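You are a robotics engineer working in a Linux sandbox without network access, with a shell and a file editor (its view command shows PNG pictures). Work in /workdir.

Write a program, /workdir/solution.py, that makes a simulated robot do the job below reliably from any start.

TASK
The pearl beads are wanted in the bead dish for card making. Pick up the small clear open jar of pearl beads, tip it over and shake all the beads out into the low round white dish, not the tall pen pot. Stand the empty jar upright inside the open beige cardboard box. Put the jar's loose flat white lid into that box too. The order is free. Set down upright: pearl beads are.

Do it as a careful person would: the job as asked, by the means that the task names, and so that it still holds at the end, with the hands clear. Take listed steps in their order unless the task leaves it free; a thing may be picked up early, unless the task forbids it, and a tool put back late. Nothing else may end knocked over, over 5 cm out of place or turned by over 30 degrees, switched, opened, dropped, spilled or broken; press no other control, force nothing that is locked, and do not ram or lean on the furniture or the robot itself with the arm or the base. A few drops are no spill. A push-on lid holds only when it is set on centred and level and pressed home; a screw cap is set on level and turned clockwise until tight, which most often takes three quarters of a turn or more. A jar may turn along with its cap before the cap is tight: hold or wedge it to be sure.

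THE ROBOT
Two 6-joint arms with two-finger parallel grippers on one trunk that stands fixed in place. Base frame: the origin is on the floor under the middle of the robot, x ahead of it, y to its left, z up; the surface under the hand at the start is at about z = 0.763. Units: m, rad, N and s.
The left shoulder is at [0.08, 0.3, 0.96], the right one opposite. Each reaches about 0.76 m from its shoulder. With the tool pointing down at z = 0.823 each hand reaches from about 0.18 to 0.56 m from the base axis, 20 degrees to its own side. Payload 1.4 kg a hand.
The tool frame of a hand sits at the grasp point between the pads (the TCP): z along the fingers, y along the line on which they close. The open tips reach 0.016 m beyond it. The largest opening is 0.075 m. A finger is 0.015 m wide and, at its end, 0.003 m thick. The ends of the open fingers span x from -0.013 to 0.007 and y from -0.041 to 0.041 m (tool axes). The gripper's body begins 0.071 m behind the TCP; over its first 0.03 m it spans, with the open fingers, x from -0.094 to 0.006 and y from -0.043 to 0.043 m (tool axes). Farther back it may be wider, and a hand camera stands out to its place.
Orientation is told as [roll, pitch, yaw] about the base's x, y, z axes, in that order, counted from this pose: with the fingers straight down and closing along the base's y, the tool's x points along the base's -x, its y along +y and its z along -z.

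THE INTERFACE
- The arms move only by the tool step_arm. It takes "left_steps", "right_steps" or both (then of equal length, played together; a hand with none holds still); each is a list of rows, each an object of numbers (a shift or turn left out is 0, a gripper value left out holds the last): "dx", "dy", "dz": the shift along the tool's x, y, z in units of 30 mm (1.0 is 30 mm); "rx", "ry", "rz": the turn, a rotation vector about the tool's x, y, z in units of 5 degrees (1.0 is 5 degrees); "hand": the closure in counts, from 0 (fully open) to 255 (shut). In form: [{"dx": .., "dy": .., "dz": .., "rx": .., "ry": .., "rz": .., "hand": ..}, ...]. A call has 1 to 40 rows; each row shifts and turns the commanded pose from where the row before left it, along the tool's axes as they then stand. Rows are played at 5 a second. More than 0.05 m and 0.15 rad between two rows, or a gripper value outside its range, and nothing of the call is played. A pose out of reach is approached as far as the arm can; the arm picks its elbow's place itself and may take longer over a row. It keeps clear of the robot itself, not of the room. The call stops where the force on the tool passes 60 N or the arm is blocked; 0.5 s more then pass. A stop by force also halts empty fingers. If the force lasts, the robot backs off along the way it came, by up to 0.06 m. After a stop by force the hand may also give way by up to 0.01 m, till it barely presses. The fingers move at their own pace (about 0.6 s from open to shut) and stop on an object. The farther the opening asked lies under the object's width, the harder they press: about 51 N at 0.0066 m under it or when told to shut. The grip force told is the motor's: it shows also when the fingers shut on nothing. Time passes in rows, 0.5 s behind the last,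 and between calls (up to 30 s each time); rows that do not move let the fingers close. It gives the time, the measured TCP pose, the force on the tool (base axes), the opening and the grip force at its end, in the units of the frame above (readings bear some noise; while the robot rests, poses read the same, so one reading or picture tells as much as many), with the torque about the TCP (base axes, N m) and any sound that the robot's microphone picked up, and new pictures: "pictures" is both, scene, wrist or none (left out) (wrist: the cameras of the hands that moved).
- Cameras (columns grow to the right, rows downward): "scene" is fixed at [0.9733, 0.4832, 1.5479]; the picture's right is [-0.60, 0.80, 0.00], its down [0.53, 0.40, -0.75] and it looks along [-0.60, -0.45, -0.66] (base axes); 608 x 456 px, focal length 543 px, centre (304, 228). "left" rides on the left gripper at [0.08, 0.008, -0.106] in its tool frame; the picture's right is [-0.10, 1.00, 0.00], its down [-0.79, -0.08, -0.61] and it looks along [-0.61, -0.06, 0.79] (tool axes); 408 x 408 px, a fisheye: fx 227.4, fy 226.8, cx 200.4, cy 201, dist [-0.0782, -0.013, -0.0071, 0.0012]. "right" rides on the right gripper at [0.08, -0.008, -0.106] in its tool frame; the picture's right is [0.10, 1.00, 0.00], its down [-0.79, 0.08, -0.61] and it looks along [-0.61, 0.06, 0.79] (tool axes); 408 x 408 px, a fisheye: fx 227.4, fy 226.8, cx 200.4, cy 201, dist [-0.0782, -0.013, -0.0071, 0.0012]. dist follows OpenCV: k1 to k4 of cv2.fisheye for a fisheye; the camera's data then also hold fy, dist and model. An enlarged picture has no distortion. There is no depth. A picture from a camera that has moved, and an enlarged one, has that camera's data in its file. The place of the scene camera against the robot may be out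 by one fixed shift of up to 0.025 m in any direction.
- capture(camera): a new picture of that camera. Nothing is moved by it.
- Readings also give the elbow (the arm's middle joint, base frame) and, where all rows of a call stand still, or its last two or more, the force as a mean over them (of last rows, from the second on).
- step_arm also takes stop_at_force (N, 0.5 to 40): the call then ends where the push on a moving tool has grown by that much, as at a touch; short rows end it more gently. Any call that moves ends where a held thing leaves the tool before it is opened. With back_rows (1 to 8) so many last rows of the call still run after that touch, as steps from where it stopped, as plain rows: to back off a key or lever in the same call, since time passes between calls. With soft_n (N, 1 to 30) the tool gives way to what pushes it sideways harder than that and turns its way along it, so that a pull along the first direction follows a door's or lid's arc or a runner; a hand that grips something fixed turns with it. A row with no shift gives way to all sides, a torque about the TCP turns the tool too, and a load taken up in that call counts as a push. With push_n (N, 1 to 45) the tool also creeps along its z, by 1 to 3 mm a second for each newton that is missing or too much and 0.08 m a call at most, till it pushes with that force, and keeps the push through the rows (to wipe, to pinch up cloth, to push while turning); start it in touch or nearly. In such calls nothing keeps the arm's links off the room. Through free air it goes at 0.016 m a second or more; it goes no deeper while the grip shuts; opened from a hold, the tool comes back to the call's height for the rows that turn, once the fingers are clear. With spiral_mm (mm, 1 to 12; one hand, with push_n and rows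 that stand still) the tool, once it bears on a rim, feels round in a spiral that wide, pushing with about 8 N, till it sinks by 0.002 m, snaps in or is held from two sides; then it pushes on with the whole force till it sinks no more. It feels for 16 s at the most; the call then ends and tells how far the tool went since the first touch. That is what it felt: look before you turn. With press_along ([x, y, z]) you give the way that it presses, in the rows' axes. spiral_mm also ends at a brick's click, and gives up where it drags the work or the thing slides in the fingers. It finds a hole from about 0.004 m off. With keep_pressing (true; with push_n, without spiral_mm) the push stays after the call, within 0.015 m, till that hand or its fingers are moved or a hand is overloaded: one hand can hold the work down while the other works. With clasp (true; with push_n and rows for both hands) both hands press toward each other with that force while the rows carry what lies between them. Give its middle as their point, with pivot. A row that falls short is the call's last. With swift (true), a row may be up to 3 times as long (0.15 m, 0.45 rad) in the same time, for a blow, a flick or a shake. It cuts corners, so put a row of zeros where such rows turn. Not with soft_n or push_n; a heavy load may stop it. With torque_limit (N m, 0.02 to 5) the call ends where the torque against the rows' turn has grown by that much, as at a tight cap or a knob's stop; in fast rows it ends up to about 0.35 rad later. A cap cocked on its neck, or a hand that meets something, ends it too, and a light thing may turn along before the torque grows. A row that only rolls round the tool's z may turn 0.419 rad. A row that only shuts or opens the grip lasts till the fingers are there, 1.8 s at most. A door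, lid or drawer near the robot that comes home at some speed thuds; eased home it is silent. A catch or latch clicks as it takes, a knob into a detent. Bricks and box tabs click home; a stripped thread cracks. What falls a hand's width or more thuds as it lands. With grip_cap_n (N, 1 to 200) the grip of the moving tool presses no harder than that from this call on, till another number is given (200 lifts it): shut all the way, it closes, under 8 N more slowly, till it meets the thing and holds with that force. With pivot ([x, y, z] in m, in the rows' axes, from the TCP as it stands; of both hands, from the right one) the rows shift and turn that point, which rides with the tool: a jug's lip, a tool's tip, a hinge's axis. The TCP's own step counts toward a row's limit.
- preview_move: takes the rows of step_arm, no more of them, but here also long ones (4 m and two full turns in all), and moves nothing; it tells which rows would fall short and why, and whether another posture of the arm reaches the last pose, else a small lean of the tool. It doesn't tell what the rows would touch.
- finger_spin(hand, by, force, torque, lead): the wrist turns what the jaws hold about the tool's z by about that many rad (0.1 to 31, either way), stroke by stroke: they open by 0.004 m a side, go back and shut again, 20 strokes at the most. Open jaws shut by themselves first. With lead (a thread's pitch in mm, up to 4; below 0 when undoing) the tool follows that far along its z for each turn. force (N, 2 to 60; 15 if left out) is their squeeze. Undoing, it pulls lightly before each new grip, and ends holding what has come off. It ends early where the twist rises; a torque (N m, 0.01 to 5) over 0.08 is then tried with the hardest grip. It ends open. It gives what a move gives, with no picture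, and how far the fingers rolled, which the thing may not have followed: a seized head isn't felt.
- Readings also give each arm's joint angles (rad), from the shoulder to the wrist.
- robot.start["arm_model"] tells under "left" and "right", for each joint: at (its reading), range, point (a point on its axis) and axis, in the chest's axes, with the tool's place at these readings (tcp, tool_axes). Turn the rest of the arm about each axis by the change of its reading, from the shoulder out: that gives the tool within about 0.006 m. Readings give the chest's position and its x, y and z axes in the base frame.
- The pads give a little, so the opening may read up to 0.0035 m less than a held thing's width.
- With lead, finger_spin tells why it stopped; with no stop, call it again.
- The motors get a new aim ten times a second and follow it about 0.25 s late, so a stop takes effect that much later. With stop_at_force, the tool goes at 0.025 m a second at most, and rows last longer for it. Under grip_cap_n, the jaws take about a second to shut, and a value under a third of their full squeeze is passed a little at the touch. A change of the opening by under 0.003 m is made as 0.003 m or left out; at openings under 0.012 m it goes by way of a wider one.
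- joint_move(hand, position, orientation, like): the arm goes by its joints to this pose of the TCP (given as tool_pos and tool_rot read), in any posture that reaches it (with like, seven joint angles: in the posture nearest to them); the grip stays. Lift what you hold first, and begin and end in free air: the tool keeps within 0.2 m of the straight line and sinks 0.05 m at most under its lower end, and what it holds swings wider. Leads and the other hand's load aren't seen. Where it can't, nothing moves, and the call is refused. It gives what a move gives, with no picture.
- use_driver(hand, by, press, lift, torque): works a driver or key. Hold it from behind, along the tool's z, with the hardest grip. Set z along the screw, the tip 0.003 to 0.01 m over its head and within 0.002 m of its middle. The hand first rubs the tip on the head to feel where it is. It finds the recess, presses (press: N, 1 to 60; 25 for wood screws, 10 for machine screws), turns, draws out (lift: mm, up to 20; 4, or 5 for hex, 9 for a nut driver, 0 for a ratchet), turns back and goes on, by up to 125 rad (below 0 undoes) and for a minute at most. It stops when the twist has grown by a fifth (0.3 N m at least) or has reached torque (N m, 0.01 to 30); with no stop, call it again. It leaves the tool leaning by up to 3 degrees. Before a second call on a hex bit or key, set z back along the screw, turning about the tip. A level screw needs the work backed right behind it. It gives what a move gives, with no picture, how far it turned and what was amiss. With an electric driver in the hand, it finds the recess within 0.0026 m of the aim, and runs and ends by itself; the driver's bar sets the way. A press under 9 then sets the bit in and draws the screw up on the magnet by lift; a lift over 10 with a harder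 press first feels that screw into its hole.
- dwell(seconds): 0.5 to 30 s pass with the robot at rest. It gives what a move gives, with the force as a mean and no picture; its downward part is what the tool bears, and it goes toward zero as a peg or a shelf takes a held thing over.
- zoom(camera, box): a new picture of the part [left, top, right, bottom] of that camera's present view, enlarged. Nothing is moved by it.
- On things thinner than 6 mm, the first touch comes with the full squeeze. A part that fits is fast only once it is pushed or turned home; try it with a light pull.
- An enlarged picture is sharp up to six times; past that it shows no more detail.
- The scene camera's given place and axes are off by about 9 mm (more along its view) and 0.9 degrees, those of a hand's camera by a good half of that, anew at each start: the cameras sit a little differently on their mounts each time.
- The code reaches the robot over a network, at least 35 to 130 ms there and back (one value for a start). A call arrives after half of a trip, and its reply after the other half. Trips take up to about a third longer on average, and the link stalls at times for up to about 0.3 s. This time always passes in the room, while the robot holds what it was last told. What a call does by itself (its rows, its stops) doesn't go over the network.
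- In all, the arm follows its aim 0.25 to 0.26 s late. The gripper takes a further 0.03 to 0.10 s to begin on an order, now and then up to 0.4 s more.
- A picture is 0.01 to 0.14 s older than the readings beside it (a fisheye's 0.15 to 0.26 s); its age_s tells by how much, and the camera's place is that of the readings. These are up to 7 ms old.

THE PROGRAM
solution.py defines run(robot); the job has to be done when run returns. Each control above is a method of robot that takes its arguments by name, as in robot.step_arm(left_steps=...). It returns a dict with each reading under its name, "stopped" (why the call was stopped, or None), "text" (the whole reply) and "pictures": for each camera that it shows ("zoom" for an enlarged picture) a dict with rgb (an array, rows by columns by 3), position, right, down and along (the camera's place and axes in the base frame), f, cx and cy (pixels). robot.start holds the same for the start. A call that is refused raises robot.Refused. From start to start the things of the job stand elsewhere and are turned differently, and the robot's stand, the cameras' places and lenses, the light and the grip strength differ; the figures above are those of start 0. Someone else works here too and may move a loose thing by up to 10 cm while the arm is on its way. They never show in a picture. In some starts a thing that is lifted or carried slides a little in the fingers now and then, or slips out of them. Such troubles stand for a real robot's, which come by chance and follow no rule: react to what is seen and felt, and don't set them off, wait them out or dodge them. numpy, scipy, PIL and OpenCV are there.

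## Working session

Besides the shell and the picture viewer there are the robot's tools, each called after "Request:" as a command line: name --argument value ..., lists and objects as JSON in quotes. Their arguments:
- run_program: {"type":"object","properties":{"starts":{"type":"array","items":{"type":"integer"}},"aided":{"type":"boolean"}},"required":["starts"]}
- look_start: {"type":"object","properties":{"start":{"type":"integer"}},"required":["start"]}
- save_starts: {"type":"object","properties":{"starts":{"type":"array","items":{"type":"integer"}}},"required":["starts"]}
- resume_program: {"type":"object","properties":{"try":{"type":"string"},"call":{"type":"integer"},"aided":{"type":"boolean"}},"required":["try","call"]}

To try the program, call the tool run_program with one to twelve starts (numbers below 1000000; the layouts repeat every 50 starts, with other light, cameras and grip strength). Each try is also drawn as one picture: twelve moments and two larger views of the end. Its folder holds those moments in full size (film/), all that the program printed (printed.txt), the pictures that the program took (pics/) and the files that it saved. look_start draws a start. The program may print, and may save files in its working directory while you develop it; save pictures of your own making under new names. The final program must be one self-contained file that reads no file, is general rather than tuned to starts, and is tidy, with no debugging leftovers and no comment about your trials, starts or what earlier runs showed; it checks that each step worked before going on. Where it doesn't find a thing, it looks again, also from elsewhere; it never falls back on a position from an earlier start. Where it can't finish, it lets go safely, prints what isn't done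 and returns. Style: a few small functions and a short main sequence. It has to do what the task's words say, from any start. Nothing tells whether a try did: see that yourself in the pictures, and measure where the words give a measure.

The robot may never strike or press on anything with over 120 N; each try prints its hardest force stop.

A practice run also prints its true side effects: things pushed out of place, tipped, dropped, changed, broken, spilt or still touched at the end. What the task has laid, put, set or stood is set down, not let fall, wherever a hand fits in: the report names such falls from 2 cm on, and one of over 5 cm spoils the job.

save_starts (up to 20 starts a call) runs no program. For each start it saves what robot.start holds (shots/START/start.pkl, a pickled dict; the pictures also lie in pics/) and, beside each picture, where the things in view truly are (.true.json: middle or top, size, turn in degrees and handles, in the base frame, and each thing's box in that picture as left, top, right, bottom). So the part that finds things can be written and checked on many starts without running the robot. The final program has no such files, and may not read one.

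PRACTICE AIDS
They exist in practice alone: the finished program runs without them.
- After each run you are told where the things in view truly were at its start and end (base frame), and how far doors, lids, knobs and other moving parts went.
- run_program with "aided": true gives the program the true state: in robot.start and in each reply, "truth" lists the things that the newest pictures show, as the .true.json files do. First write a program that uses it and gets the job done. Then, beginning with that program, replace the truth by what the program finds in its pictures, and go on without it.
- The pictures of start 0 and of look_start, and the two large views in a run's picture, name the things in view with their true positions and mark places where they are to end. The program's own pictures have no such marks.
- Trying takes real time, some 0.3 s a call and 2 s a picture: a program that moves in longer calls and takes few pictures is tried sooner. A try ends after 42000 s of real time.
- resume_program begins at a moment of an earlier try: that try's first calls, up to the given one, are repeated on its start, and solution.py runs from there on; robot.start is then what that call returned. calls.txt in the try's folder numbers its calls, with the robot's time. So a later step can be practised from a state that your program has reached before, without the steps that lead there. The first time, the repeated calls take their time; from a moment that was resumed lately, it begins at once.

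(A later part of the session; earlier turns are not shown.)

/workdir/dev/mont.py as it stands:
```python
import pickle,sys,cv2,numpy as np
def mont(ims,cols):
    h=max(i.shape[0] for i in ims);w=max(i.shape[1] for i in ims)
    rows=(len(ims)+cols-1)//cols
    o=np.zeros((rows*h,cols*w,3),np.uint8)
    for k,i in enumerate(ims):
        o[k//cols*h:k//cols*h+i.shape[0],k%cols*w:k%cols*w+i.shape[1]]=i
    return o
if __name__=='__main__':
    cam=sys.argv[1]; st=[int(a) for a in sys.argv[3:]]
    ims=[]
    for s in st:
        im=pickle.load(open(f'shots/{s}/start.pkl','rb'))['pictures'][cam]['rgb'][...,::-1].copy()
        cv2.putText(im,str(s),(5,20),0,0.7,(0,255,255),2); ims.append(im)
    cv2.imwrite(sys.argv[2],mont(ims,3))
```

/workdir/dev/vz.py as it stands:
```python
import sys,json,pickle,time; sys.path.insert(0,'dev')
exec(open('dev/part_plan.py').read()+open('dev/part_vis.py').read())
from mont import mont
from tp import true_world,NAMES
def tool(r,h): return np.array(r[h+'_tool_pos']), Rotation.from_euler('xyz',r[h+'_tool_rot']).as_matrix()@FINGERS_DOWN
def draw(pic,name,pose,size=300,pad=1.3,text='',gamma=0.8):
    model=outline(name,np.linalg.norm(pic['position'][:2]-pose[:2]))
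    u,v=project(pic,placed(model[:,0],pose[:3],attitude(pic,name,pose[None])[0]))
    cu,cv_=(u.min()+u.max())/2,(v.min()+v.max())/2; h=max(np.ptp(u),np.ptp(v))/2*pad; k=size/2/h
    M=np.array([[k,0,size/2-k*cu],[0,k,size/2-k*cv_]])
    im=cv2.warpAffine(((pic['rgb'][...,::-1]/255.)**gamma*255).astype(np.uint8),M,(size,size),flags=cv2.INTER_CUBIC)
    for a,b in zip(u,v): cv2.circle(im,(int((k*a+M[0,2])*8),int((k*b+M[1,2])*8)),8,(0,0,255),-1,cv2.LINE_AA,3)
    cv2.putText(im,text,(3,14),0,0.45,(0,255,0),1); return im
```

```bash
cd /workdir; ls; ls dev runs; wc -l dev/*.py; cat dev/build.sh; cat dev/v4.py; cat dev/e4.py
```

```text
dev
pics
runs
shots
solution.py
start0
dev:
build.sh
clean.py
e2.py
e3.py
e4.py
geo.py
hooks.py
kin.py
lg.py
mont.py
out
p1.py
part_ctl.py
part_plan.py
part_vis.py
pics.py
show.py
t0.py
t1.py
t2.py
t3.py
tab.py
tp.py
v2.py
v3.py
v4.py
vz.py

runs:
003_start0
004_start10
005_start10
006_start0
006_start1
006_start3
007_start3
008_start3
  591 dev/clean.py
   25 dev/e2.py
   51 dev/e3.py
   20 dev/e4.py
   20 dev/geo.py
   59 dev/hooks.py
   61 dev/kin.py
   11 dev/lg.py
   15 dev/mont.py
   29 dev/p1.py
  256 dev/part_ctl.py
  181 dev/part_plan.py
  154 dev/part_vis.py
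   11 dev/pics.py
    9 dev/show.py
   25 dev/t0.py
   13 dev/t1.py
   28 dev/t2.py
   12 dev/t3.py
   17 dev/tab.py
   24 dev/tp.py
   17 dev/v2.py
    7 dev/v3.py
    7 dev/v4.py
   13 dev/vz.py
 1656 total
cd /workdir; cat dev/part_plan.py dev/part_vis.py dev/part_ctl.py > dev/clean.py; cat dev/clean.py dev/hooks.py > solution.py; python -c "import ast;ast.parse(open('solution.py').read())"
import pickle,sys,cv2; sys.path.insert(0,'dev')
from mont import mont
ims=[]
for run in sys.argv[1:]:
    for t,im in pickle.load(open(run+'/probe.pkl','rb')):
        im=cv2.resize(im[85:325,110:290,::-1],None,fx=1.3,fy=1.3,interpolation=cv2.INTER_CUBIC); cv2.putText(im,t,(3,14),0,0.5,(0,255,0),1); ims.append(im)
cv2.imwrite('dev/out/a.png',mont(ims,6))
def run(robot):
    import pickle
    a=Arm(robot,'left'); a.reading=robot.step_arm(left_steps=[{}]); out=[]
    gp,gR=grip_pose('jar',np.zeros(3),0,57)
    def jar():
        p,R=a.pose(); F=R@gR.T; foot=p-F@gp; ax=F[:,2]; u=ax*[1,1,0]; u/=np.linalg.norm(u)
        down=np.cross(np.cross(UP,u),ax); return foot+0.066*ax+0.025*down,ax,u
    def shot(tag):
        r=robot.capture(camera='left'); t=[t['tilt'] for t in r['truth'] if t['name']=='pearl beads jar']
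        out.append((f'{tag} {t}',r['pictures']['left']['rgb'])); print(tag,t,np.round(jar()[0],3))
    shot('start')
    if MODE=='tilt':
        for k in range(5):
            lip,ax,u=jar(); p,R=a.pose(); Q=Rotation.from_rotvec(np.radians(4)*np.cross(UP,u)).as_matrix()
            a.go(lip+Q@(p-lip)+0.006*UP,Q@R,0.01,0.004); robot.dwell(seconds=1); shot('tilt')
    else:
        lip,ax,u=jar(); p,R=a.pose(); a.go(p+0.012*UP,R); p,R=a.pose()
        for A in (0.006,0.01,0.014,0.018,0.024):
            a.follow([(p+A*u,R),(p-A*u,R)]*4+[(p,R)]); shot(f'A{A}')
    pickle.dump(out,open('probe.pkl','wb'))
```

```bash
cd /workdir; cat dev/part_plan.py; cat dev/part_vis.py
```

```text
import cv2
import numpy as np
from scipy.ndimage import maximum_filter1d, uniform_filter1d
from scipy.spatial.transform import Rotation

UP = np.array([0.0, 0.0, 1.0])
FINGERS_DOWN = np.diag([-1.0, 1.0, -1.0])
BASES = {"left": np.array([0.06, 0.3, 0.96]), "right": np.array([0.06, -0.3, 0.96])}

RADIUS = {"jar": 0.029, "lid": 0.0295, "dish": 0.0445}
HEIGHT = {"jar": 0.066, "lid": 0.012, "dish": 0.046, "box": 0.06}
BOX_HALF = np.array([0.075, 0.1075])
LEANS = np.array([0, 10, 18, 26, 33, 40, 46, 52, 57, 62])   # degrees of the fingers from the vertical
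POUR_TILTS = np.arange(0, 131, 5)


# ---------------------------------------------------------------- geometry
def turn(axes, degrees):
    """Rotation matrices for (arrays of) turns about the named moving axes."""
    degrees = np.asarray(degrees, float)
    shape = degrees.shape if len(axes) == 1 else degrees.shape[:-1]
    flat = Rotation.from_euler(axes, degrees.reshape(-1, len(axes)), degrees=True)
    return flat.as_matrix().reshape(shape + (3, 3))


def apply(R, v):
    return (R @ np.asarray(v, float)[..., None])[..., 0]


def bearing(hand, p):
    """Direction of a point from an arm's base, in degrees."""
    d = p - BASES[hand]
    return np.degrees(np.arctan2(d[..., 1], d[..., 0]))


def joint_room(hand, p, R):
    """How far (rad) the arm's joints stay from their ends at these tool poses; below 0 is out of reach."""
    x, z = R[..., 0], R[..., 2]
    wrist = p - 0.166 * z - 0.0438 * x - BASES[hand]
    out = wrist * [1, 1, 0]
    span = np.linalg.norm(out, axis=-1)
    out = out / span[..., None]
    swing = np.arcsin(np.clip((z * np.cross(UP, out)).sum(-1), -1, 1))
    pitch = np.arctan2((z * out).sum(-1), z[..., 2]) % (2 * np.pi)
    level = np.cos(pitch)[..., None] * out - np.sin(pitch)[..., None] * UP
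    roll = np.arctan2((np.cross(level, x) * z).sum(-1), (level * x).sum(-1))
    r, h = span - 0.02 - 0.0742 * np.sin(pitch), wrist[..., 2] - 0.0742 * np.cos(pitch)
    upper, fore = 0.264, 0.2522
    bend = np.arccos(np.clip((r * r + h * h - upper ** 2 - fore ** 2) / (2 * upper * fore), -1, 1))
    shoulder = np.arctan2(r, h) - np.arctan2(fore * np.sin(bend), upper + fore * np.cos(bend))
    stretch = 8 * (upper + fore - 0.002 - np.hypot(r, h))
    return np.min([stretch, 2.8 - bend, 1.536 + shoulder, 1.536 - abs(pitch - shoulder - bend - 0.24),
                   1.536 - abs(swing), 2.059 - abs(roll)], axis=0)


def hand_shape(opening):
    """Balls (x, y, z, radius) in the tool frame that stand for fingers, body, wrist and camera."""
    plate = [(0.006, z) for z in np.arange(0.015, -0.08, -0.011)]
    plate += [(-0.007, 0.015), (-0.016, 0.004), (-0.025, -0.007), (-0.034, -0.018), (-0.043, -0.029),
              (-0.052, -0.04), (-0.064, -0.051), (-0.078, -0.058), (-0.094, -0.062), (-0.094, -0.075)]
    balls = [(x, side * (opening / 2 + share * np.interp(-z, [-0.016, 0.02, 0.062], [0.003, 0.009, 0.029])), z, 0)
             for x, z in plate for side in (-1, 1) for share in (0, 1)]
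    balls += [(x, y, z, 0.005) for x in (-0.09, 0.002) for y in (-0.04, -0.02, 0, 0.02, 0.04) for z in (-0.075, -0.095)]
    balls += [(x, 0, -0.125, 0.009) for x in np.arange(0, 0.08, 0.012)]
    balls += [(0.086, 0, -0.12, 0.02), (-0.085, 0, -0.112, 0.018), (-0.044, 0, -0.125, 0.033), (-0.044, 0, -0.166, 0.048)]
    return np.array(balls, float)


def placed(balls, p, R):
    return p[..., None, :] + balls[:, :3] @ np.swapaxes(R, -1, -2)


def distance(points, world, skip=()):
    """Distance of points from the things on the table. A thing's place is (x, y, z of its foot, yaw)."""
    nearest = np.full(points.shape[:-1], 1.0)
    for name, place in world.items():
        if name in skip:
            continue
        d = points - place[:3]
        if name == "box":
            aside = abs((abs(d @ turn("Z", place[3]))[..., :2] - BOX_HALF + 0.002).max(-1)) - 0.002
        else:
            aside = np.hypot(d[..., 0], d[..., 1]) - RADIUS[name]
        above = d[..., 2] - HEIGHT[name]
        gap = np.hypot(np.maximum(aside, 0), np.maximum(above, 0)) + np.minimum(np.maximum(aside, above), 0)
        nearest = np.minimum(nearest, gap)
    return nearest


# ---------------------------------------------------------------- planning
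def grip_pose(name, foot, heading, lean):
    """Tool pose that grips a thing standing at foot, with the fingers leaning toward heading."""
    R = turn("ZY", np.stack(np.broadcast_arrays(heading, -lean), -1)) @ FINGERS_DOWN
    if name == "lid":
        return foot + 0.0075 * UP - 0.0095 * R[..., 2], R
    return foot + 0.044 * UP + 0.004 * R[..., 2], R


def way_out(R):
    """The way from a grip into free air: up, and back the more the fingers lean."""
    return UP - 0.3 * R[..., 2] * [1, 1, 0]


def rate_grips(hand, name, feet, world):
    """Safety margin (m) and best heading for gripping or setting down a thing, by place and lean."""
    feet = np.asarray(feet)[:, None, None, :3]
    aside = np.arange(-84, 85, 12)
    heading = bearing(hand, feet) + aside
    p, R = grip_pose(name, feet, heading, LEANS[:, None])
    balls = hand_shape(0.075)
    room = np.minimum(joint_room(hand, p, R), joint_room(hand, p + 0.075 * way_out(R), R))
    margin = np.minimum(0.15 * room + 0.005, np.where(room > 0, 0.022, -0.05))
    ok = room > 0
    points, out = placed(balls, p[ok], R[ok]), way_out(R[ok])[:, None]
    over_table = points[..., 2] - balls[:, 3] - feet[0, 0, 0, 2]
    gaps = [over_table[:, balls[:, 2] < -0.05].min(-1) + 0.002]
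    gaps += [(distance(points + rise * out, world, [name]) - balls[:, 3]).min(-1) for rise in (0, 0.02, 0.045)]
    margin[ok] = np.minimum(margin[ok], np.min(gaps, axis=0))
    margin -= 2e-5 * abs(aside)
    best = margin.argmax(-1)[..., None]
    return margin.max(-1), np.take_along_axis(np.broadcast_to(heading, margin.shape), best, -1)[..., 0]


def box_spots(box):
    """Places on the box's floor, and the room that a jar or lid has to the walls there."""
    grid = np.array([(x, y, 0.001) for x in np.linspace(-0.028, 0.028, 5) for y in np.linspace(-0.06, 0.06, 9)])
    return box[:3] + grid @ turn("Z", box[3]).T, (BOX_HALF - 0.003 - abs(grid[:, :2])).min(1) - RADIUS["lid"]


def rate_box(name, world):
    """Places in the box with, for each hand, the margins and headings of setting the thing down there."""
    spots, room = box_spots(world["box"])
    other = "jar" if name == "lid" else "lid"
    room = np.minimum(room, np.linalg.norm(spots[:, :2] - world[other][:2], axis=1) - 2 * RADIUS["lid"])
    if name == "lid" and not in_box("jar", world):
        for_jar = np.max([m.max(1) for m, _ in rate_box("jar", {**world, "lid": world["jar"]})[1].values()], axis=0)
        apart = np.linalg.norm(spots[:, None] - spots, axis=-1) - 2 * RADIUS["lid"]
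        room = np.minimum(room, np.minimum(apart, for_jar).max(1))
    rated = {hand: rate_grips(hand, name, spots, world) for hand in BASES}
    return spots, {hand: (np.minimum(m, room[:, None]) + 0.03 * room[:, None], h) for hand, (m, h) in rated.items()}


def in_box(name, world):
    inside = abs((world[name][:3] - world["box"][:3]) @ turn("Z", world["box"][3]))
    return bool((inside[:2] < BOX_HALF - 0.015).all())


def pour_poses(world, hold, toward, spin):
    """Tool poses (tilt, choice) that tip the jar about its lip, with the lip as low over the dish as is safe."""
    dish, (grip_p, grip_R) = world["dish"][:3], hold
    rings = [(0.029 * np.cos(a), 0.029 * np.sin(a), z) for a in np.arange(16) * np.pi / 8 for z in (0, 0.017, 0.034, 0.051)]
    balls = np.vstack([hand_shape(0.058), np.pad((rings - grip_p) @ grip_R, ((0, 0), (0, 1)))])
    toward, spin, tilt = np.broadcast_arrays(toward, spin, POUR_TILTS[:, None])
    tipped = turn("ZY", np.stack([toward, tilt], -1))
    jar_R = tipped @ turn("Z", spin)
    foot = dish - 0.014 * turn("Z", toward)[..., 0] - apply(tipped, [0.025, 0, HEIGHT["jar"]])
    p, R = foot + apply(jar_R, grip_p), jar_R @ grip_R
    points = placed(balls, p, R)
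    ground = np.full(points.shape[:-1], dish[2])
    for name, place in world.items():
        if name != "jar":
            flat = points * [1, 1, 0] + place[2] * UP
            near = distance(flat, {name: place}) < balls[:, 3] + (0.008 if name == "dish" else 0.03)
            ground = np.maximum(ground, np.where(near, dish[2] + HEIGHT[name], 0))
    lip = np.maximum((ground + 0.012 + balls[:, 3] - points[..., 2]).max(-1), HEIGHT["dish"] + 0.015)
    lip = uniform_filter1d(maximum_filter1d(lip, 3, axis=0), 3, axis=0)
    return p + lip[..., None] * UP, R, lip


def plan_pour(hand, world, hold):
    """Margin, pouring direction and the jar's spin for the lowest pour that the arm can follow."""
    toward, start = [a.ravel() for a in np.meshgrid(np.arange(0, 360, 12), np.arange(-96, 97, 12))]
    spin = bearing(hand, world["dish"][:3]) + start - toward
    keep = np.cos(np.radians(spin)) > 0.2
    toward, spin = toward[keep], spin[keep]
    p, R, lip = pour_poses(world, hold, toward, spin)
    room = joint_room(hand, p, R).min(0)
    drop = lip[POUR_TILTS >= 80].mean(0) - HEIGHT["dish"]
    margin = np.where(room > 0.02, np.minimum(0.1 * room, 0.02) + 0.022 - drop, -0.05 + 0.01 * room)
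    best = margin.argmax()
    return margin[best], toward[best], spin[best]


# ---------------------------------------------------------------- vision
def project(pic, points):
    """Pixel columns and rows of points."""
    x, y, z = np.moveaxis((points - pic["position"]) @ np.array([pic["right"], pic["down"], pic["along"]]).T, -1, 0)
    if "dist" in pic:
        r = np.hypot(x, y) + 1e-9
        angle = np.minimum(np.arctan2(r, z), 1.3)
        scale = angle * np.polyval([*pic["dist"][::-1], 1], angle ** 2) / r
    else:
        scale = 1 / np.maximum(z, 1e-3)
    return pic["cx"] - 0.5 + pic["f"] * scale * x, pic["cy"] - 0.5 + pic.get("fy", pic["f"]) * scale * y


def seen_from(pic, p, R):
    """The same picture with its camera told in the frame (p, R)."""
    return {**pic, "position": (pic["position"] - p) @ R, **{k: pic[k] @ R for k in ("right", "down", "along")}}


def sample(image, u, v):
    return cv2.remap(image, np.float32(u), np.float32(v), cv2.INTER_LINEAR)


def edge_field(pic):
    """Thin edges as vectors at twice their direction's angle, of length up to 1 for clear edges."""
    grey = cv2.GaussianBlur(pic["rgb"].mean(2, dtype=np.float32), (0, 0), 0.9)
    gx, gy = cv2.Scharr(grey, -1, 1, 0) / 32, cv2.Scharr(grey, -1, 0, 1) / 32
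    ridge = cv2.Canny(np.int16(gx * 100), np.int16(gy * 100), 1, 1, L2gradient=True) > 0
    gx, gy = gx / (grey + 40), gy / (grey + 40)
    strength = np.hypot(gx, gy)
    noise = 0.002 + 4 * np.percentile(strength[grey > 25], 20)
    weight = ridge * pic.get("free", 1) / (strength ** 2 + noise ** 2)
    return np.float32(np.dstack([gx * gx - gy * gy, 2 * gx * gy]) * weight[..., None])


def polyline(corners, step):
    """Points along a line through corners, each with its direction: (n, 2, 3)."""
    pieces = []
    for a, b in zip(np.array(corners[:-1], float), np.array(corners[1:], float)):
        length = np.linalg.norm(b - a)
        n = max(1, round(length / step))
        pieces += [(a + (b - a) * (i + 0.5) / n, (b - a) / length) for i in range(n)]
    return np.array(pieces)


def arc(radius, z, half=180):
    """An arc about the z axis, centred on the side that faces the camera (+x)."""
    a = np.radians(np.linspace(-half, half, half // 5 + 1))
    return polyline(np.c_[radius * np.cos(a), radius * np.sin(a), z + 0 * a], 1)


def flanks(profile, eye):
    """The two side outlines of a round thing with this (radius, z) profile, seen from eye metres off its axis."""
    a = np.arccos(min(profile[0][0] / eye, 1))
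    return np.vstack([polyline([(r * np.cos(a), side * r * np.sin(a), z) for r, z in profile], 0.003) for side in (-1, 1)])


def outline(name, eye):
    """The edges that a thing shows."""
    if name == "jar":
        return np.vstack([flanks([(0.029, 0.004), (0.029, 0.051), (0.0262, 0.055), (0.0262, 0.066)], eye),
                          arc(0.0258, 0.066), arc(0.028, 0.001, 70)])
    if name == "lid":
        return np.vstack([arc(0.029, 0.012), arc(0.0295, 0.0, 60)])
    if name == "dish":
        return np.vstack([arc(0.0443, 0.044), arc(0.04, 0.045), arc(0.041, 0.002, 60),
                          flanks([(0.0415, 0.005), (0.0435, 0.036)], eye)])
    if name == "box":
        corners = np.array([(1, 1), (-1, 1), (-1, -1), (1, -1), (1, 1)]) * (BOX_HALF - 0.001)
        return np.vstack([polyline([(*c, 0.06) for c in corners], 0.01), polyline([(*c, 0) for c in corners], 0.016),
                          *[polyline([(*c, 0), (*c, 0.06)], 0.012) for c in corners[:4]]])
    finger = [(-0.05, 0.039, -0.038), (-0.007, 0.0379, 0.0163), (0.005, 0.0379, 0.0163), (0.005, 0.0408, 0.0163),
              (0.006, 0.0455, -0.012), (0.006, 0.061, -0.05)]
    return np.vstack([polyline([(x, side * y, z) for x, y, z in finger], 0.002) for side in (-1, 1)])


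def attitude(pic, name, poses):
    """Rotations for poses (x, y, z, yaw, tilt about x, tilt about y); round things face the camera."""
    yaw = poses[:, 3]
    if name in RADIUS:
        to_camera = pic["position"] - poses[:, :3]
        yaw = np.degrees(np.arctan2(to_camera[:, 1], to_camera[:, 0]))
    return turn("XYZ", np.c_[poses[:, 4:], yaw])


def support(pic, field, name, poses, thin=1):
    """For each pose, the share of the thing's outline that lies on edges running the same way."""
    model = outline(name, np.linalg.norm(pic["position"][:2] - poses[:, :2].mean(0)))[::thin]
    R = attitude(pic, name, poses)
    u, v = project(pic, placed(model[:, 0], poses[:, :3], R))
    du, dv = np.subtract(project(pic, placed(model[:, 0] + 1e-3 * model[:, 1], poses[:, :3], R)), (u, v))
    edge = sample(field, u, v)
    match = np.clip((edge[..., 0] * (dv * dv - du * du) - edge[..., 1] * 2 * du * dv) / (du * du + dv * dv + 1e-9), -1, 1)
    if name != "box":
        return match.mean(1)
    eye, points = ((pic["position"] - poses[:, :3])[:, None] @ R), model[:, 0]
    share = (HEIGHT["box"] - points[:, 2]) / np.maximum(eye[..., 2] - points[:, 2], 1e-3)
    crossing = points[:, :2] + share[..., None] * (eye[..., :2] - points[:, :2])
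    outer_face = (abs(points[:, :2]) > BOX_HALF - 0.002) & (np.sign(points[:, :2]) * eye[..., :2] > BOX_HALF)
    visible = (abs(crossing) < BOX_HALF).all(-1) | outer_face.any(-1)
    return (match * visible).sum(1) / visible.sum(1)


def blurred(field, sigma):
    return cv2.GaussianBlur(field, (0, 0), sigma) * (2.5 * sigma)


def fit(pic, field, name, guess, spread):
    """Best pose near guess and its support, by a coarse-to-fine random search. spread: the guess's uncertainty."""
    random, spread = np.random.default_rng(0), np.array(spread, float)
    pixels_per_m = pic["f"] / np.linalg.norm(pic["position"] - guess[:3])
    poses = guess + spread * random.normal(size=(12000, 6))
    for step in 0.3 * 0.68 ** np.arange(9):
        sigma = np.clip(0.6 * step * spread[:2].max() * pixels_per_m, 1.0, 0.003 * pixels_per_m + 1)
        prior = 0.004 * (((poses - guess) / (spread + 1e-9)) ** 2).sum(1)
        scores = support(pic, blurred(field, sigma), name, poses, 3 if len(poses) > 5000 else 1) - prior
        elite = poses[np.argsort(-scores)[:40]]
        mixed = 0.5 * (elite[random.integers(40, size=1200)] - elite[random.integers(40, size=1200)]) * (step < 0.1)
        poses = np.vstack([elite, np.repeat(elite, 30, 0) + mixed + step * spread * random.normal(size=(1200, 6))])
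    best = elite[:8].mean(0) if np.ptp(elite[:8, :3], axis=0).max() < 0.003 else elite[0]
    return best, support(pic, blurred(field, 1.3), name, best[None])[0]


def patch_colour(pic, points, radius):
    """Mean colour and roughness of the picture around points."""
    rgb = np.float32(pic["rgb"]) + 5
    sigma = radius * pic["f"] / np.linalg.norm(points.mean(0) - pic["position"])
    grey = np.log(rgb.mean(2))
    rough = abs(cv2.GaussianBlur(grey, (0, 0), 0.08 * sigma + 0.3) - cv2.GaussianBlur(grey, (0, 0), 0.3 * sigma + 0.6))
    u, v = project(pic, points[:, None])
    return [sample(cv2.GaussianBlur(layer, (0, 0), sigma), u, v)[:, 0] for layer in (rgb, rough)]


def candidates(pic, field, name, table, count=5):
    """The likeliest poses of a thing anywhere on the table in front of the robot."""
    step = 0.01 if name == "box" else 0.005
    feet = np.array([(x, y, table) for x in np.arange(0.2, 0.85, step) for y in np.arange(-0.62, 0.55, step)])
    colour, rough = patch_colour(pic, feet + (0.05 if name == "box" else 0.015) * UP, 0.012)
    lit = colour.mean(1) > 0.6 * np.percentile(colour.mean(1), 90)
    tint = np.log(colour[:, 0] / (colour[:, 2] + 1e-3) + 1e-3)
    tint -= np.median(tint[lit])
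    poses = np.pad(feet, ((0, 0), (0, 3)))
    if name == "box":
        poses = np.vstack([poses[(tint > 0.1) & (rough < 0.04)] + [0, 0, 0, yaw, 0, 0] for yaw in range(0, 180, 6)])
    else:
        poses = poses[(abs(tint) < 0.2) & (colour.mean(1) > 20)]
    soft = blurred(field, max(1.0, 0.45 * step * pic["f"] / np.linalg.norm(pic["position"] - feet.mean(0))))
    scores = np.concatenate([support(pic, soft, name, part, 2) for part in np.array_split(poses, len(poses) // 8000 + 1)])
    found = []
    while len(found) < count and scores.max() > 0:
        found.append(poses[scores.argmax()])
        scores[np.linalg.norm(poses[:, :2] - found[-1][:2], axis=1) < 0.025] = 0
    return found
```

```bash
cd /workdir; cat dev/part_ctl.py; cat dev/hooks.py; cat dev/lg.py dev/show.py dev/pics.py
```

```text
# ---------------------------------------------------------------- the robot
class Trouble(Exception):
    """A step did not work."""


class Arm:
    """One arm, with its camera and what it holds."""

    def __init__(self, robot, hand):
        self.robot, self.hand, self.reading = robot, hand, robot.start
        self.held = self.hold = None
        self.camera_error = np.zeros(3)

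    def read(self, key):
        return self.reading[f"{self.hand}_{key}"]

    def pose(self):
        return np.array(self.read("tool_pos")), Rotation.from_euler("xyz", self.read("tool_rot")).as_matrix() @ FINGERS_DOWN

    def play(self, rows, **options):
        """Plays rows; false if they ended at a touch that was asked for."""
        for i in range(0, len(rows), 40):
            self.reading = self.robot.step_arm(**{f"{self.hand}_steps": rows[i:i + 40]}, **options)
            if self.held and self.read("grip_width") < 0.045:
                lost, self.held = self.held, None
                raise Trouble(f"the {lost} slipped out of the fingers")
            if self.reading["stopped"]:
                if "stop_at_force" in options:
                    return False
                raise Trouble(f"the {self.hand} arm stopped: {self.reading['stopped']}")
        return True

    def follow(self, poses, **options):
        (p, R), rows = self.pose(), []
        for next_p, next_R in poses:
            step = [*((next_p - p) @ R / 0.03), *Rotation.from_matrix(R.T @ next_R).as_rotvec(degrees=True) / 5]
            rows.append(dict(zip(("dx", "dy", "dz", "rx", "ry", "rz"), map(float, step))))
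            p, R = next_p, next_R
        return self.play(rows, **options)

    def go(self, p, R, step=0.03, within=0.01, **options):
        """Moves in a line, gently at both ends, and makes up for what the soft joints fall short."""
        for _ in range(4):
            here, axes = self.pose()
            first, last = (Rotation.from_matrix(M @ FINGERS_DOWN).as_euler("xyz") for M in (axes, R))
            n = int(1.57 * max(np.linalg.norm(p - here) / step, abs(last - first).sum() / 0.14)) + 1
            shares = 0.5 - 0.5 * np.cos(np.pi * np.arange(1, n + 1) / n)
            path = [(here + s * (p - here), Rotation.from_euler("xyz", first + s * (last - first)).as_matrix() @ FINGERS_DOWN)
                    for s in shares]
            if not self.follow(path, **options):
                return False
            if np.linalg.norm(self.pose()[0] - p) < within:
                break
        return True

    def fingers(self, closure):
        self.play([{"hand": closure}] * 2)

    def picture(self):
        """The hand's view, from where its camera truly sits, with the hand itself blanked out."""
        pic, (p, R) = self.robot.capture(camera=self.hand)["pictures"][self.hand], self.pose()
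        pic["position"] = pic["position"] - R @ self.camera_error
        balls, free = hand_shape(self.read("grip_width")), np.ones(pic["rgb"].shape[:2], np.uint8)
        pixels = np.int32(np.stack(project(pic, placed(balls, p, R)), -1))
        front = balls[:, 2] > -0.1
        for part in (front & (balls[:, 1] > 0.025), front & (balls[:, 1] < -0.025), front & (balls[:, 2] < -0.07)):
            cv2.fillConvexPoly(free, cv2.convexHull(pixels[part]), 0)
        return {**pic, "free": cv2.erode(free, np.ones((7, 7), np.uint8))}

    def calibrate(self):
        """Finds how the camera sits on its mount, by the open fingers."""
        pic = seen_from(self.robot.capture(camera=self.hand)["pictures"][self.hand], *self.pose())
        found, share = fit(pic, edge_field(pic), "fingers", np.zeros(6), [0.005, 0.005, 0.005, 0, 0, 0])
        self.camera_error = found[:3]
        return share > 0.55


def park(arm, wide=False):
    """Takes a hand up and out of the way."""
    p, R = arm.pose()
    if p[2] < 0.89:
        arm.go(p + (0.89 - p[2]) * way_out(R), R)
    heading = np.sign(BASES[arm.hand][1]) * (75 if wide else 35)
    arm.go(BASES[arm.hand] + turn("Z", heading) @ [0.24, 0, 0.02], turn("Z", heading) @ FINGERS_DOWN, 0.045, 0.03)


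# ---------------------------------------------------------------- finding things
def close_up(robot, pic, name, guess):
    """Fits a thing in an enlarged part of the scene picture."""
    u, v = project(pic, guess[:3] + HEIGHT[name] / 2 * UP)
    half = max(38, (0.17 if name == "box" else 0.075) * pic["f"] / np.linalg.norm(guess[:3] - pic["position"]))
    rows, columns = pic["rgb"].shape[:2]
    box = np.clip([u - half, v - half, u + half, v + half], 0, [columns, rows] * 2)
    zoom = robot.zoom(camera="scene", box=[int(b) for b in box])["pictures"]["zoom"]
    return fit(zoom, edge_field(zoom), name, guess, [0.008, 0.008, 0.012, 3 * (name == "box"), 0, 0])


def survey(robot, names):
    """Places of things as the scene camera tells them."""
    pic, found = robot.capture(camera="scene")["pictures"]["scene"], {}
    field = edge_field(pic)
    for name in names:
        options = [fit(pic, field, name, c, [0.004, 0.004, 0.004, 3 * (name == "box"), 0, 0]) for c in candidates(pic, field, name, TABLE_GUESS)]
        options = [(c, s) for c, s in options if distance(c[:3] + 0.005 * UP, found) > 0.015]
        for guess, _ in sorted(options, key=lambda o: -o[1])[:3]:
            pose, share = close_up(robot, pic, name, guess)
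            if share > 0.35:
                ray = pose[:3] - pic["position"]
                found[name] = np.r_[pic["position"] + ray * (TABLE_GUESS - pic["position"][2]) / ray[2], pose[3]]
                break
    return found


def sight(arm, name, place, doubt):
    """The place of a thing that should stand within about doubt of place, by the hand's camera."""
    pic, tcp = arm.picture(), arm.pose()[0]
    spread = [doubt, doubt, min(doubt, 0.01), 4 * (name == "box"), 3, 3]
    pose, share = fit(pic, edge_field(pic), name, np.r_[place, 0, 0], spread)
    if share < 0.25:
        raise Trouble(f"the {name} is not where it was")
    return np.r_[tcp + (pose[:3] - tcp) @ turn("XY", pose[4:]), pose[3]]


def check_hold(arm):
    """Measures how the held thing sits in the fingers."""
    (p, R), (grip_p, grip_R) = arm.pose(), arm.hold
    frame = R @ grip_R.T
    pic = seen_from(arm.picture(), p - frame @ grip_p, frame)
    pose, share = fit(pic, edge_field(pic), arm.held, np.zeros(6), [0.005, 0.001, 0.005, 0, 0.7, 5])
    if share > 0.25:
        tilt = turn("XY", pose[4:])
        arm.hold = (grip_p - pose[:3]) @ tilt, tilt.T @ grip_R


# ---------------------------------------------------------------- handling
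def pick(arm, world, name, heading, lean):
    for rise, doubt in ((0.11, 0.02), (0.05, 0.008), (0.0, 0.004)):
        p, R = grip_pose(name, world[name][:3], heading, lean)
        arm.go(p + rise * way_out(R), R, 0.03 if rise > 0.1 else 0.012, 0.01 if rise > 0.1 else 0.003)
        shift = sight(arm, name, world[name], doubt) - world[name]
        for place in world.values():
            place[:3] += shift[:3]
    p, R = grip_pose(name, world[name][:3], heading, lean)
    if np.linalg.norm(p - arm.pose()[0]) > 0.003:
        arm.go(p, R, 0.008, 0.002)
    frame, (p, R) = turn("Z", heading), arm.pose()
    arm.fingers(255)
    if not 0.05 < arm.read("grip_width") < 0.063:
        raise Trouble(f"the fingers missed the {name}")
    arm.held, arm.hold = name, ((p - world[name][:3]) @ frame * [1, 0, 1], frame.T @ R)
    check_hold(arm)
    arm.go(p + 0.03 * way_out(R), R, 0.008)
    arm.go(p + 0.10 * way_out(R), R, 0.015)


def holding_pose(arm, foot, heading):
    frame = turn("Z", heading)
    return foot[:3] + frame @ arm.hold[0], frame @ arm.hold[1]


def set_down(arm, world, spot, heading, boxed):
    name = arm.held
    p, R = holding_pose(arm, spot, heading)
    arm.go(p + 0.10 * way_out(R), R)
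    check_hold(arm)
    if boxed:
        box = sight(arm, "box", world["box"], 0.015)
        spot = box[:3] + turn("Z", box[3] - world["box"][3]) @ (spot - world["box"][:3])
        world["box"] = box
    p, R = holding_pose(arm, spot, heading)
    arm.go(p + 0.07 * way_out(R), R, 0.015, 0.003)
    arm.go(p + 0.012 * way_out(R), R, 0.012, 0.003)
    arm.go(p - 0.004 * UP, R, 0.005, stop_at_force=8)
    arm.held = None
    arm.fingers(0)
    p, R = arm.pose()
    arm.go(p + 0.04 * way_out(R), R, 0.008)
    arm.go(p + 0.11 * way_out(R), R, 0.015)
    world[name] = sight(arm, name, np.r_[spot, 0], 0.006)


def pour(arm, world):
    _, toward, spin = plan_pour(arm.hand, world, arm.hold)
    p, R, _ = pour_poses(world, arm.hold, toward, spin)
    arm.go(p[0, 0] + 0.045 * UP, R[0, 0], 0.02)
    check_hold(arm)
    world["dish"] = sight(arm, "dish", world["dish"], 0.015)
    done = 0
    for tilt, rows in ((70, 1), (90, 2), (100, 2), (110, 3), (120, 3), (130, 2)):
        p, R, _ = pour_poses(world, arm.hold, toward, spin)
        path = list(zip(p[:, 0], R[:, 0]))
        if done == 0:
            arm.go(*path[0], 0.015)
        last = tilt // 5
        for i in range(done + 1, last + 1) if rows > 1 else ():
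            arm.go(*path[i], 0.01)
        if rows == 1:
            arm.follow(path[done + 1:last + 1])
            arm.go(*path[last], 0.01, 0.004)
            check_hold(arm)
            world["dish"] = sight(arm, "dish", world["dish"], 0.005)
        done = last
        arm.picture()
    p, R = path[-1]
    arm.follow([(p + 0.008 * UP, R), (p, R)] * 4)
    arm.picture()
    arm.follow(path[-2:11:-1])
    arm.picture()
    arm.follow(path[11::-1])
    arm.go(path[0][0] + 0.03 * UP, path[0][1])


def best_move(name, world):
    """Hand, lean, heading at the thing, place in the box and heading there."""
    spots, rated = rate_box(name, world)
    options = []
    for hand, (put, put_heading) in rated.items():
        take, take_heading = rate_grips(hand, name, [world[name]], world)
        margin = np.minimum(take, put) - 2e-5 * LEANS
        i, j = np.unravel_index(margin.argmax(), margin.shape)
        options.append((margin[i, j], hand, LEANS[j], take_heading[0, j], spots[i], put_heading[i, j]))
    return max(options, key=lambda o: o[0])


TABLE_GUESS = 0.76


def run(robot):
    arms = {hand: Arm(robot, hand) for hand in BASES}
    for arm in arms.values():
        arm.calibrate()
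        park(arm)
    world = survey(robot, ["box", "dish", "jar", "lid"])
    relay = world["lid"].copy()
    margin, hand, lean, heading, spot, put_heading = best_move("lid", world)
    print("lid", margin, hand, lean, heading, spot, put_heading)
    before = world["box"].copy()
    pick(arms[hand], world, "lid", heading, lean)
    relay = world["lid"].copy()
    spot = spot + (world["box"] - before)[:3]
    set_down(arms[hand], world, spot, put_heading, True)
    park(arms[hand])
    m, h = rate_grips("left", "jar", [world["jar"]], world)
    pick(arms["left"], world, "jar", h[0, -2], 57)
    pour(arms["left"], world)
    m, h = rate_grips("left", "jar", [relay], world)
    set_down(arms["left"], world, relay[:3], h[0, -2], False)
    park(arms["left"])
    survey(robot, ["jar"])
    margin, hand, lean, heading, spot, put_heading = best_move("jar", world)
    print("jar", margin, hand, lean, heading, spot, put_heading)
    pick(arms[hand], world, "jar", heading, lean)
    set_down(arms[hand], world, spot, put_heading, True)
    park(arms[hand])


# ================= development hooks
import pickle, traceback, time
LOG = []
STATE = dict(truth={}, reading=None, n=0, call=0)
_NAMES = {'pearl beads jar': 'jar', 'bead dish': 'dish', 'jar lid': 'lid', 'card box': 'box'}
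np.set_printoptions(precision=3, suppress=True, linewidth=200)
class _Spy:
    def __init__(s, r): s._r = r; s.start = r.start; s.Refused = r.Refused; s._note(r.start)
    def _note(s, r):
        if 'left_tool_pos' in r: STATE['reading'] = {k: v for k, v in r.items() if k not in ('pictures', 'text', 'truth')}
        for t in r.get('truth', []):
            if t['name'] in _NAMES and 'centre' in t:
                n = _NAMES[t['name']]; old = STATE['truth'].get(n); STATE['truth'][n] = t
                if old and np.linalg.norm(np.subtract(old['centre'], t['centre'])) > 0.004 and not any(a.held == n for a in ARMS):
                    print(f'   [truth] {n} moved', old['centre'], '->', t['centre'], 'tilt', t.get('tilt'))
    def __getattr__(s, k):
        f = getattr(s._r, k)
        def g(*a, **kw):
            r = f(*a, **kw); STATE['call'] += 1; s._note(r)
            if r.get('stopped'): print('   [stopped]', STATE['call'], r['stopped'])
            extra = {a: b for a, b in r.items() if 'sound' in a or 'heard' in a}
            if extra: print('   [sound]', STATE['call'], extra)
            if 'pictures' in r and r['pictures'] and k in ('capture', 'zoom'):
                for p in r['pictures'].values(): p['id'] = STATE['call']; LOG.append(dict(kind='pic', pic=dict(p), id=STATE['call'], reading=STATE['reading'], truth=dict(STATE['truth'])))
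            return r
        return g
ARMS = []
_init = Arm.__init__
def _init2(s, *a): _init(s, *a); ARMS.append(s)
Arm.__init__ = _init2
_fit = fit
def fit(pic, field, name, guess, spread, *a, **k):
    import sys
    pose, share = _fit(pic, field, name, guess, spread, *a, **k)
    who = sys._getframe(1).f_code.co_name
    LOG.append(dict(kind='fit', who=who, id=pic.get('id'), cam={k: v for k, v in pic.items() if k not in ('rgb', 'free')}, free=np.packbits(pic['free']) if 'free' in pic else None,
                    name=name, guess=np.array(guess), spread=spread, pose=pose, share=share, truth=dict(STATE['truth']), reading=STATE['reading']))
    if who not in QUIET: print(f"  #{STATE['call']} {who} {name} {share:.2f} d={(pose - guess)[:3] * 1000} yaw/tilt {np.round(pose[3:], 1)}")
    return pose, share
QUIET = ('survey', '<listcomp>', '<genexpr>')
_sight = sight
def sight(arm, name, *a, **k):
    r = _sight(arm, name, *a, **k); t = STATE['truth'].get(name)
    if t and r is not None: print('      vs truth', np.round((r[:3] - [*t['centre'][:2], t['foot_top_z'][0]]) * 1000), 'tcp over', np.round((arm.pose()[0] - r[:3]) * 1000))
    return r
_fingers = Arm.fingers
def _fingers2(s, c, *a, **k):
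    _fingers(s, c, *a, **k); print(f"  #{STATE['call']} t={s.reading['time_s']} fingers {s.hand} {c} w={s.read('grip_width')} F={s.read('contact_force')}")
Arm.fingers = _fingers2
_run = run
def run(robot):
    try: _run(_Spy(robot))
    except Exception: traceback.print_exc(file=__import__('sys').stdout)
    for e in LOG:
        if e['kind'] == 'pic': e['pic']['rgb'] = cv2.imencode('.png', e['pic']['rgb'])[1]
    pickle.dump(LOG, open('log.pkl', 'wb'))
    print('-' * 5, 'end'); 
exec(open('dev/vz.py').read())
np.set_printoptions(precision=3, suppress=True, linewidth=200)
def load(run):
    L=pickle.load(open(run+'/log.pkl','rb')); pics={}; fits=[]
    for e in L:
        if e['kind']=='pic': e['pic']['rgb']=cv2.imdecode(e['pic']['rgb'],1); pics[e['id']]=e
        else:
            rgb=pics[e['id']]['pic']['rgb']; e['pic']={**e['cam'],'rgb':rgb}
            if e['free'] is not None: e['pic']['free']=np.unpackbits(e['free'])[:rgb[...,0].size].reshape(rgb.shape[:2])
            e['run']=run.split('/')[-1]; fits.append(e)
    return pics,fits
exec(open('dev/lg.py').read())
# usage: show.py who[,who] name[,name]|all size cols runs...
who,names,size,cols=sys.argv[1].split(','),sys.argv[2].split(','),int(sys.argv[3]),int(sys.argv[4])
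ims=[]
for run in sys.argv[5:]:
    for e in load(run)[1]:
        if e['who'] in who and (e['name'] in names or names==['all']):
            ims.append(draw(e['pic'],e['name'],e['pose'],size,1.35 if e['name']!='box' else 1.1,f"{e['run'][9:]}#{e['id']} {e['share']:.2f}"))
cv2.imwrite('dev/out/a.png',mont(ims,cols))
exec(open('dev/lg.py').read())
# usage: pics.py cols crop(0/1) run:from-to ...
ims=[]
for a in sys.argv[3:]:
    run,r=a.split(':'); lo,hi=map(int,r.split('-')); pics,_=load('runs/'+run)
    for i,e in pics.items():
        if lo<=i<=hi:
            im=e['pic']['rgb'][...,::-1]
            im=cv2.resize(im[85:325,110:290],None,fx=1.3,fy=1.3,interpolation=cv2.INTER_CUBIC) if sys.argv[2]=='1' else cv2.resize(im,None,fx=340/im.shape[0],fy=340/im.shape[0])
            cv2.putText(im,f"{run[9:]}#{i} t{e['truth'].get('jar',{}).get('tilt')}",(3,14),0,0.5,(0,255,0),1); ims.append(im)
cv2.imwrite('dev/out/a.png',mont(ims,int(sys.argv[1])))
```

```bash
cd /workdir; python dev/v4.py runs/007_start3 runs/008_start3; cat runs/007_start3/printed.txt runs/008_start3/printed.txt; cat dev/vz.py dev/mont.py; ls runs/006_start3 runs/006_start3/film
```

```text
start [129] [0.488 0.351 0.829]
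tilt [133] [0.487 0.351 0.834]
tilt [136] [0.486 0.349 0.838]
tilt [139] [0.486 0.345 0.839]
tilt [141] [0.486 0.34  0.843]
tilt [143] [0.487 0.335 0.85 ]
start [129] [0.488 0.351 0.829]
A0.006 [130] [0.486 0.35  0.835]
A0.01 [129] [0.486 0.349 0.835]
A0.014 [129] [0.488 0.351 0.836]
A0.018 [130] [0.487 0.349 0.831]
A0.024 [129] [0.484 0.35  0.833]
import sys,json,pickle,time; sys.path.insert(0,'dev')
exec(open('dev/part_plan.py').read()+open('dev/part_vis.py').read())
from mont import mont
from tp import true_world,NAMES
def tool(r,h): return np.array(r[h+'_tool_pos']), Rotation.from_euler('xyz',r[h+'_tool_rot']).as_matrix()@FINGERS_DOWN
def draw(pic,name,pose,size=300,pad=1.3,text='',gamma=0.8):
    model=outline(name,np.linalg.norm(pic['position'][:2]-pose[:2]))
    u,v=project(pic,placed(model[:,0],pose[:3],attitude(pic,name,pose[None])[0]))
    cu,cv_=(u.min()+u.max())/2,(v.min()+v.max())/2; h=max(np.ptp(u),np.ptp(v))/2*pad; k=size/2/h
    M=np.array([[k,0,size/2-k*cu],[0,k,size/2-k*cv_]])
    im=cv2.warpAffine(((pic['rgb'][...,::-1]/255.)**gamma*255).astype(np.uint8),M,(size,size),flags=cv2.INTER_CUBIC)
    for a,b in zip(u,v): cv2.circle(im,(int((k*a+M[0,2])*8),int((k*b+M[1,2])*8)),8,(0,0,255),-1,cv2.LINE_AA,3)
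    cv2.putText(im,text,(3,14),0,0.45,(0,255,0),1); return im
import pickle,sys,cv2,numpy as np
def mont(ims,cols):
    h=max(i.shape[0] for i in ims);w=max(i.shape[1] for i in ims)
    rows=(len(ims)+cols-1)//cols
    o=np.zeros((rows*h,cols*w,3),np.uint8)
    for k,i in enumerate(ims):
        o[k//cols*h:k//cols*h+i.shape[0],k%cols*w:k%cols*w+i.shape[1]]=i
    return o
if __name__=='__main__':
    cam=sys.argv[1]; st=[int(a) for a in sys.argv[3:]]
    ims=[]
    for s in st:
        im=pickle.load(open(f'shots/{s}/start.pkl','rb'))['pictures'][cam]['rgb'][...,::-1].copy()
        cv2.putText(im,str(s),(5,20),0,0.7,(0,255,255),2); ims.append(im)
    cv2.imwrite(sys.argv[2],mont(ims,3))
runs/006_start3:
calls.txt
film
film.png
log.pkl
pics
printed.txt
solution.py

runs/006_start3/film:
00_0s.png
01_12s.png
02_27s.png
03_46s.png
04_64s.png
05_87s.png
06_102s.png
07_120s.png
08_146s.png
09_167s.png
10_187s.png
11_209s.png
```

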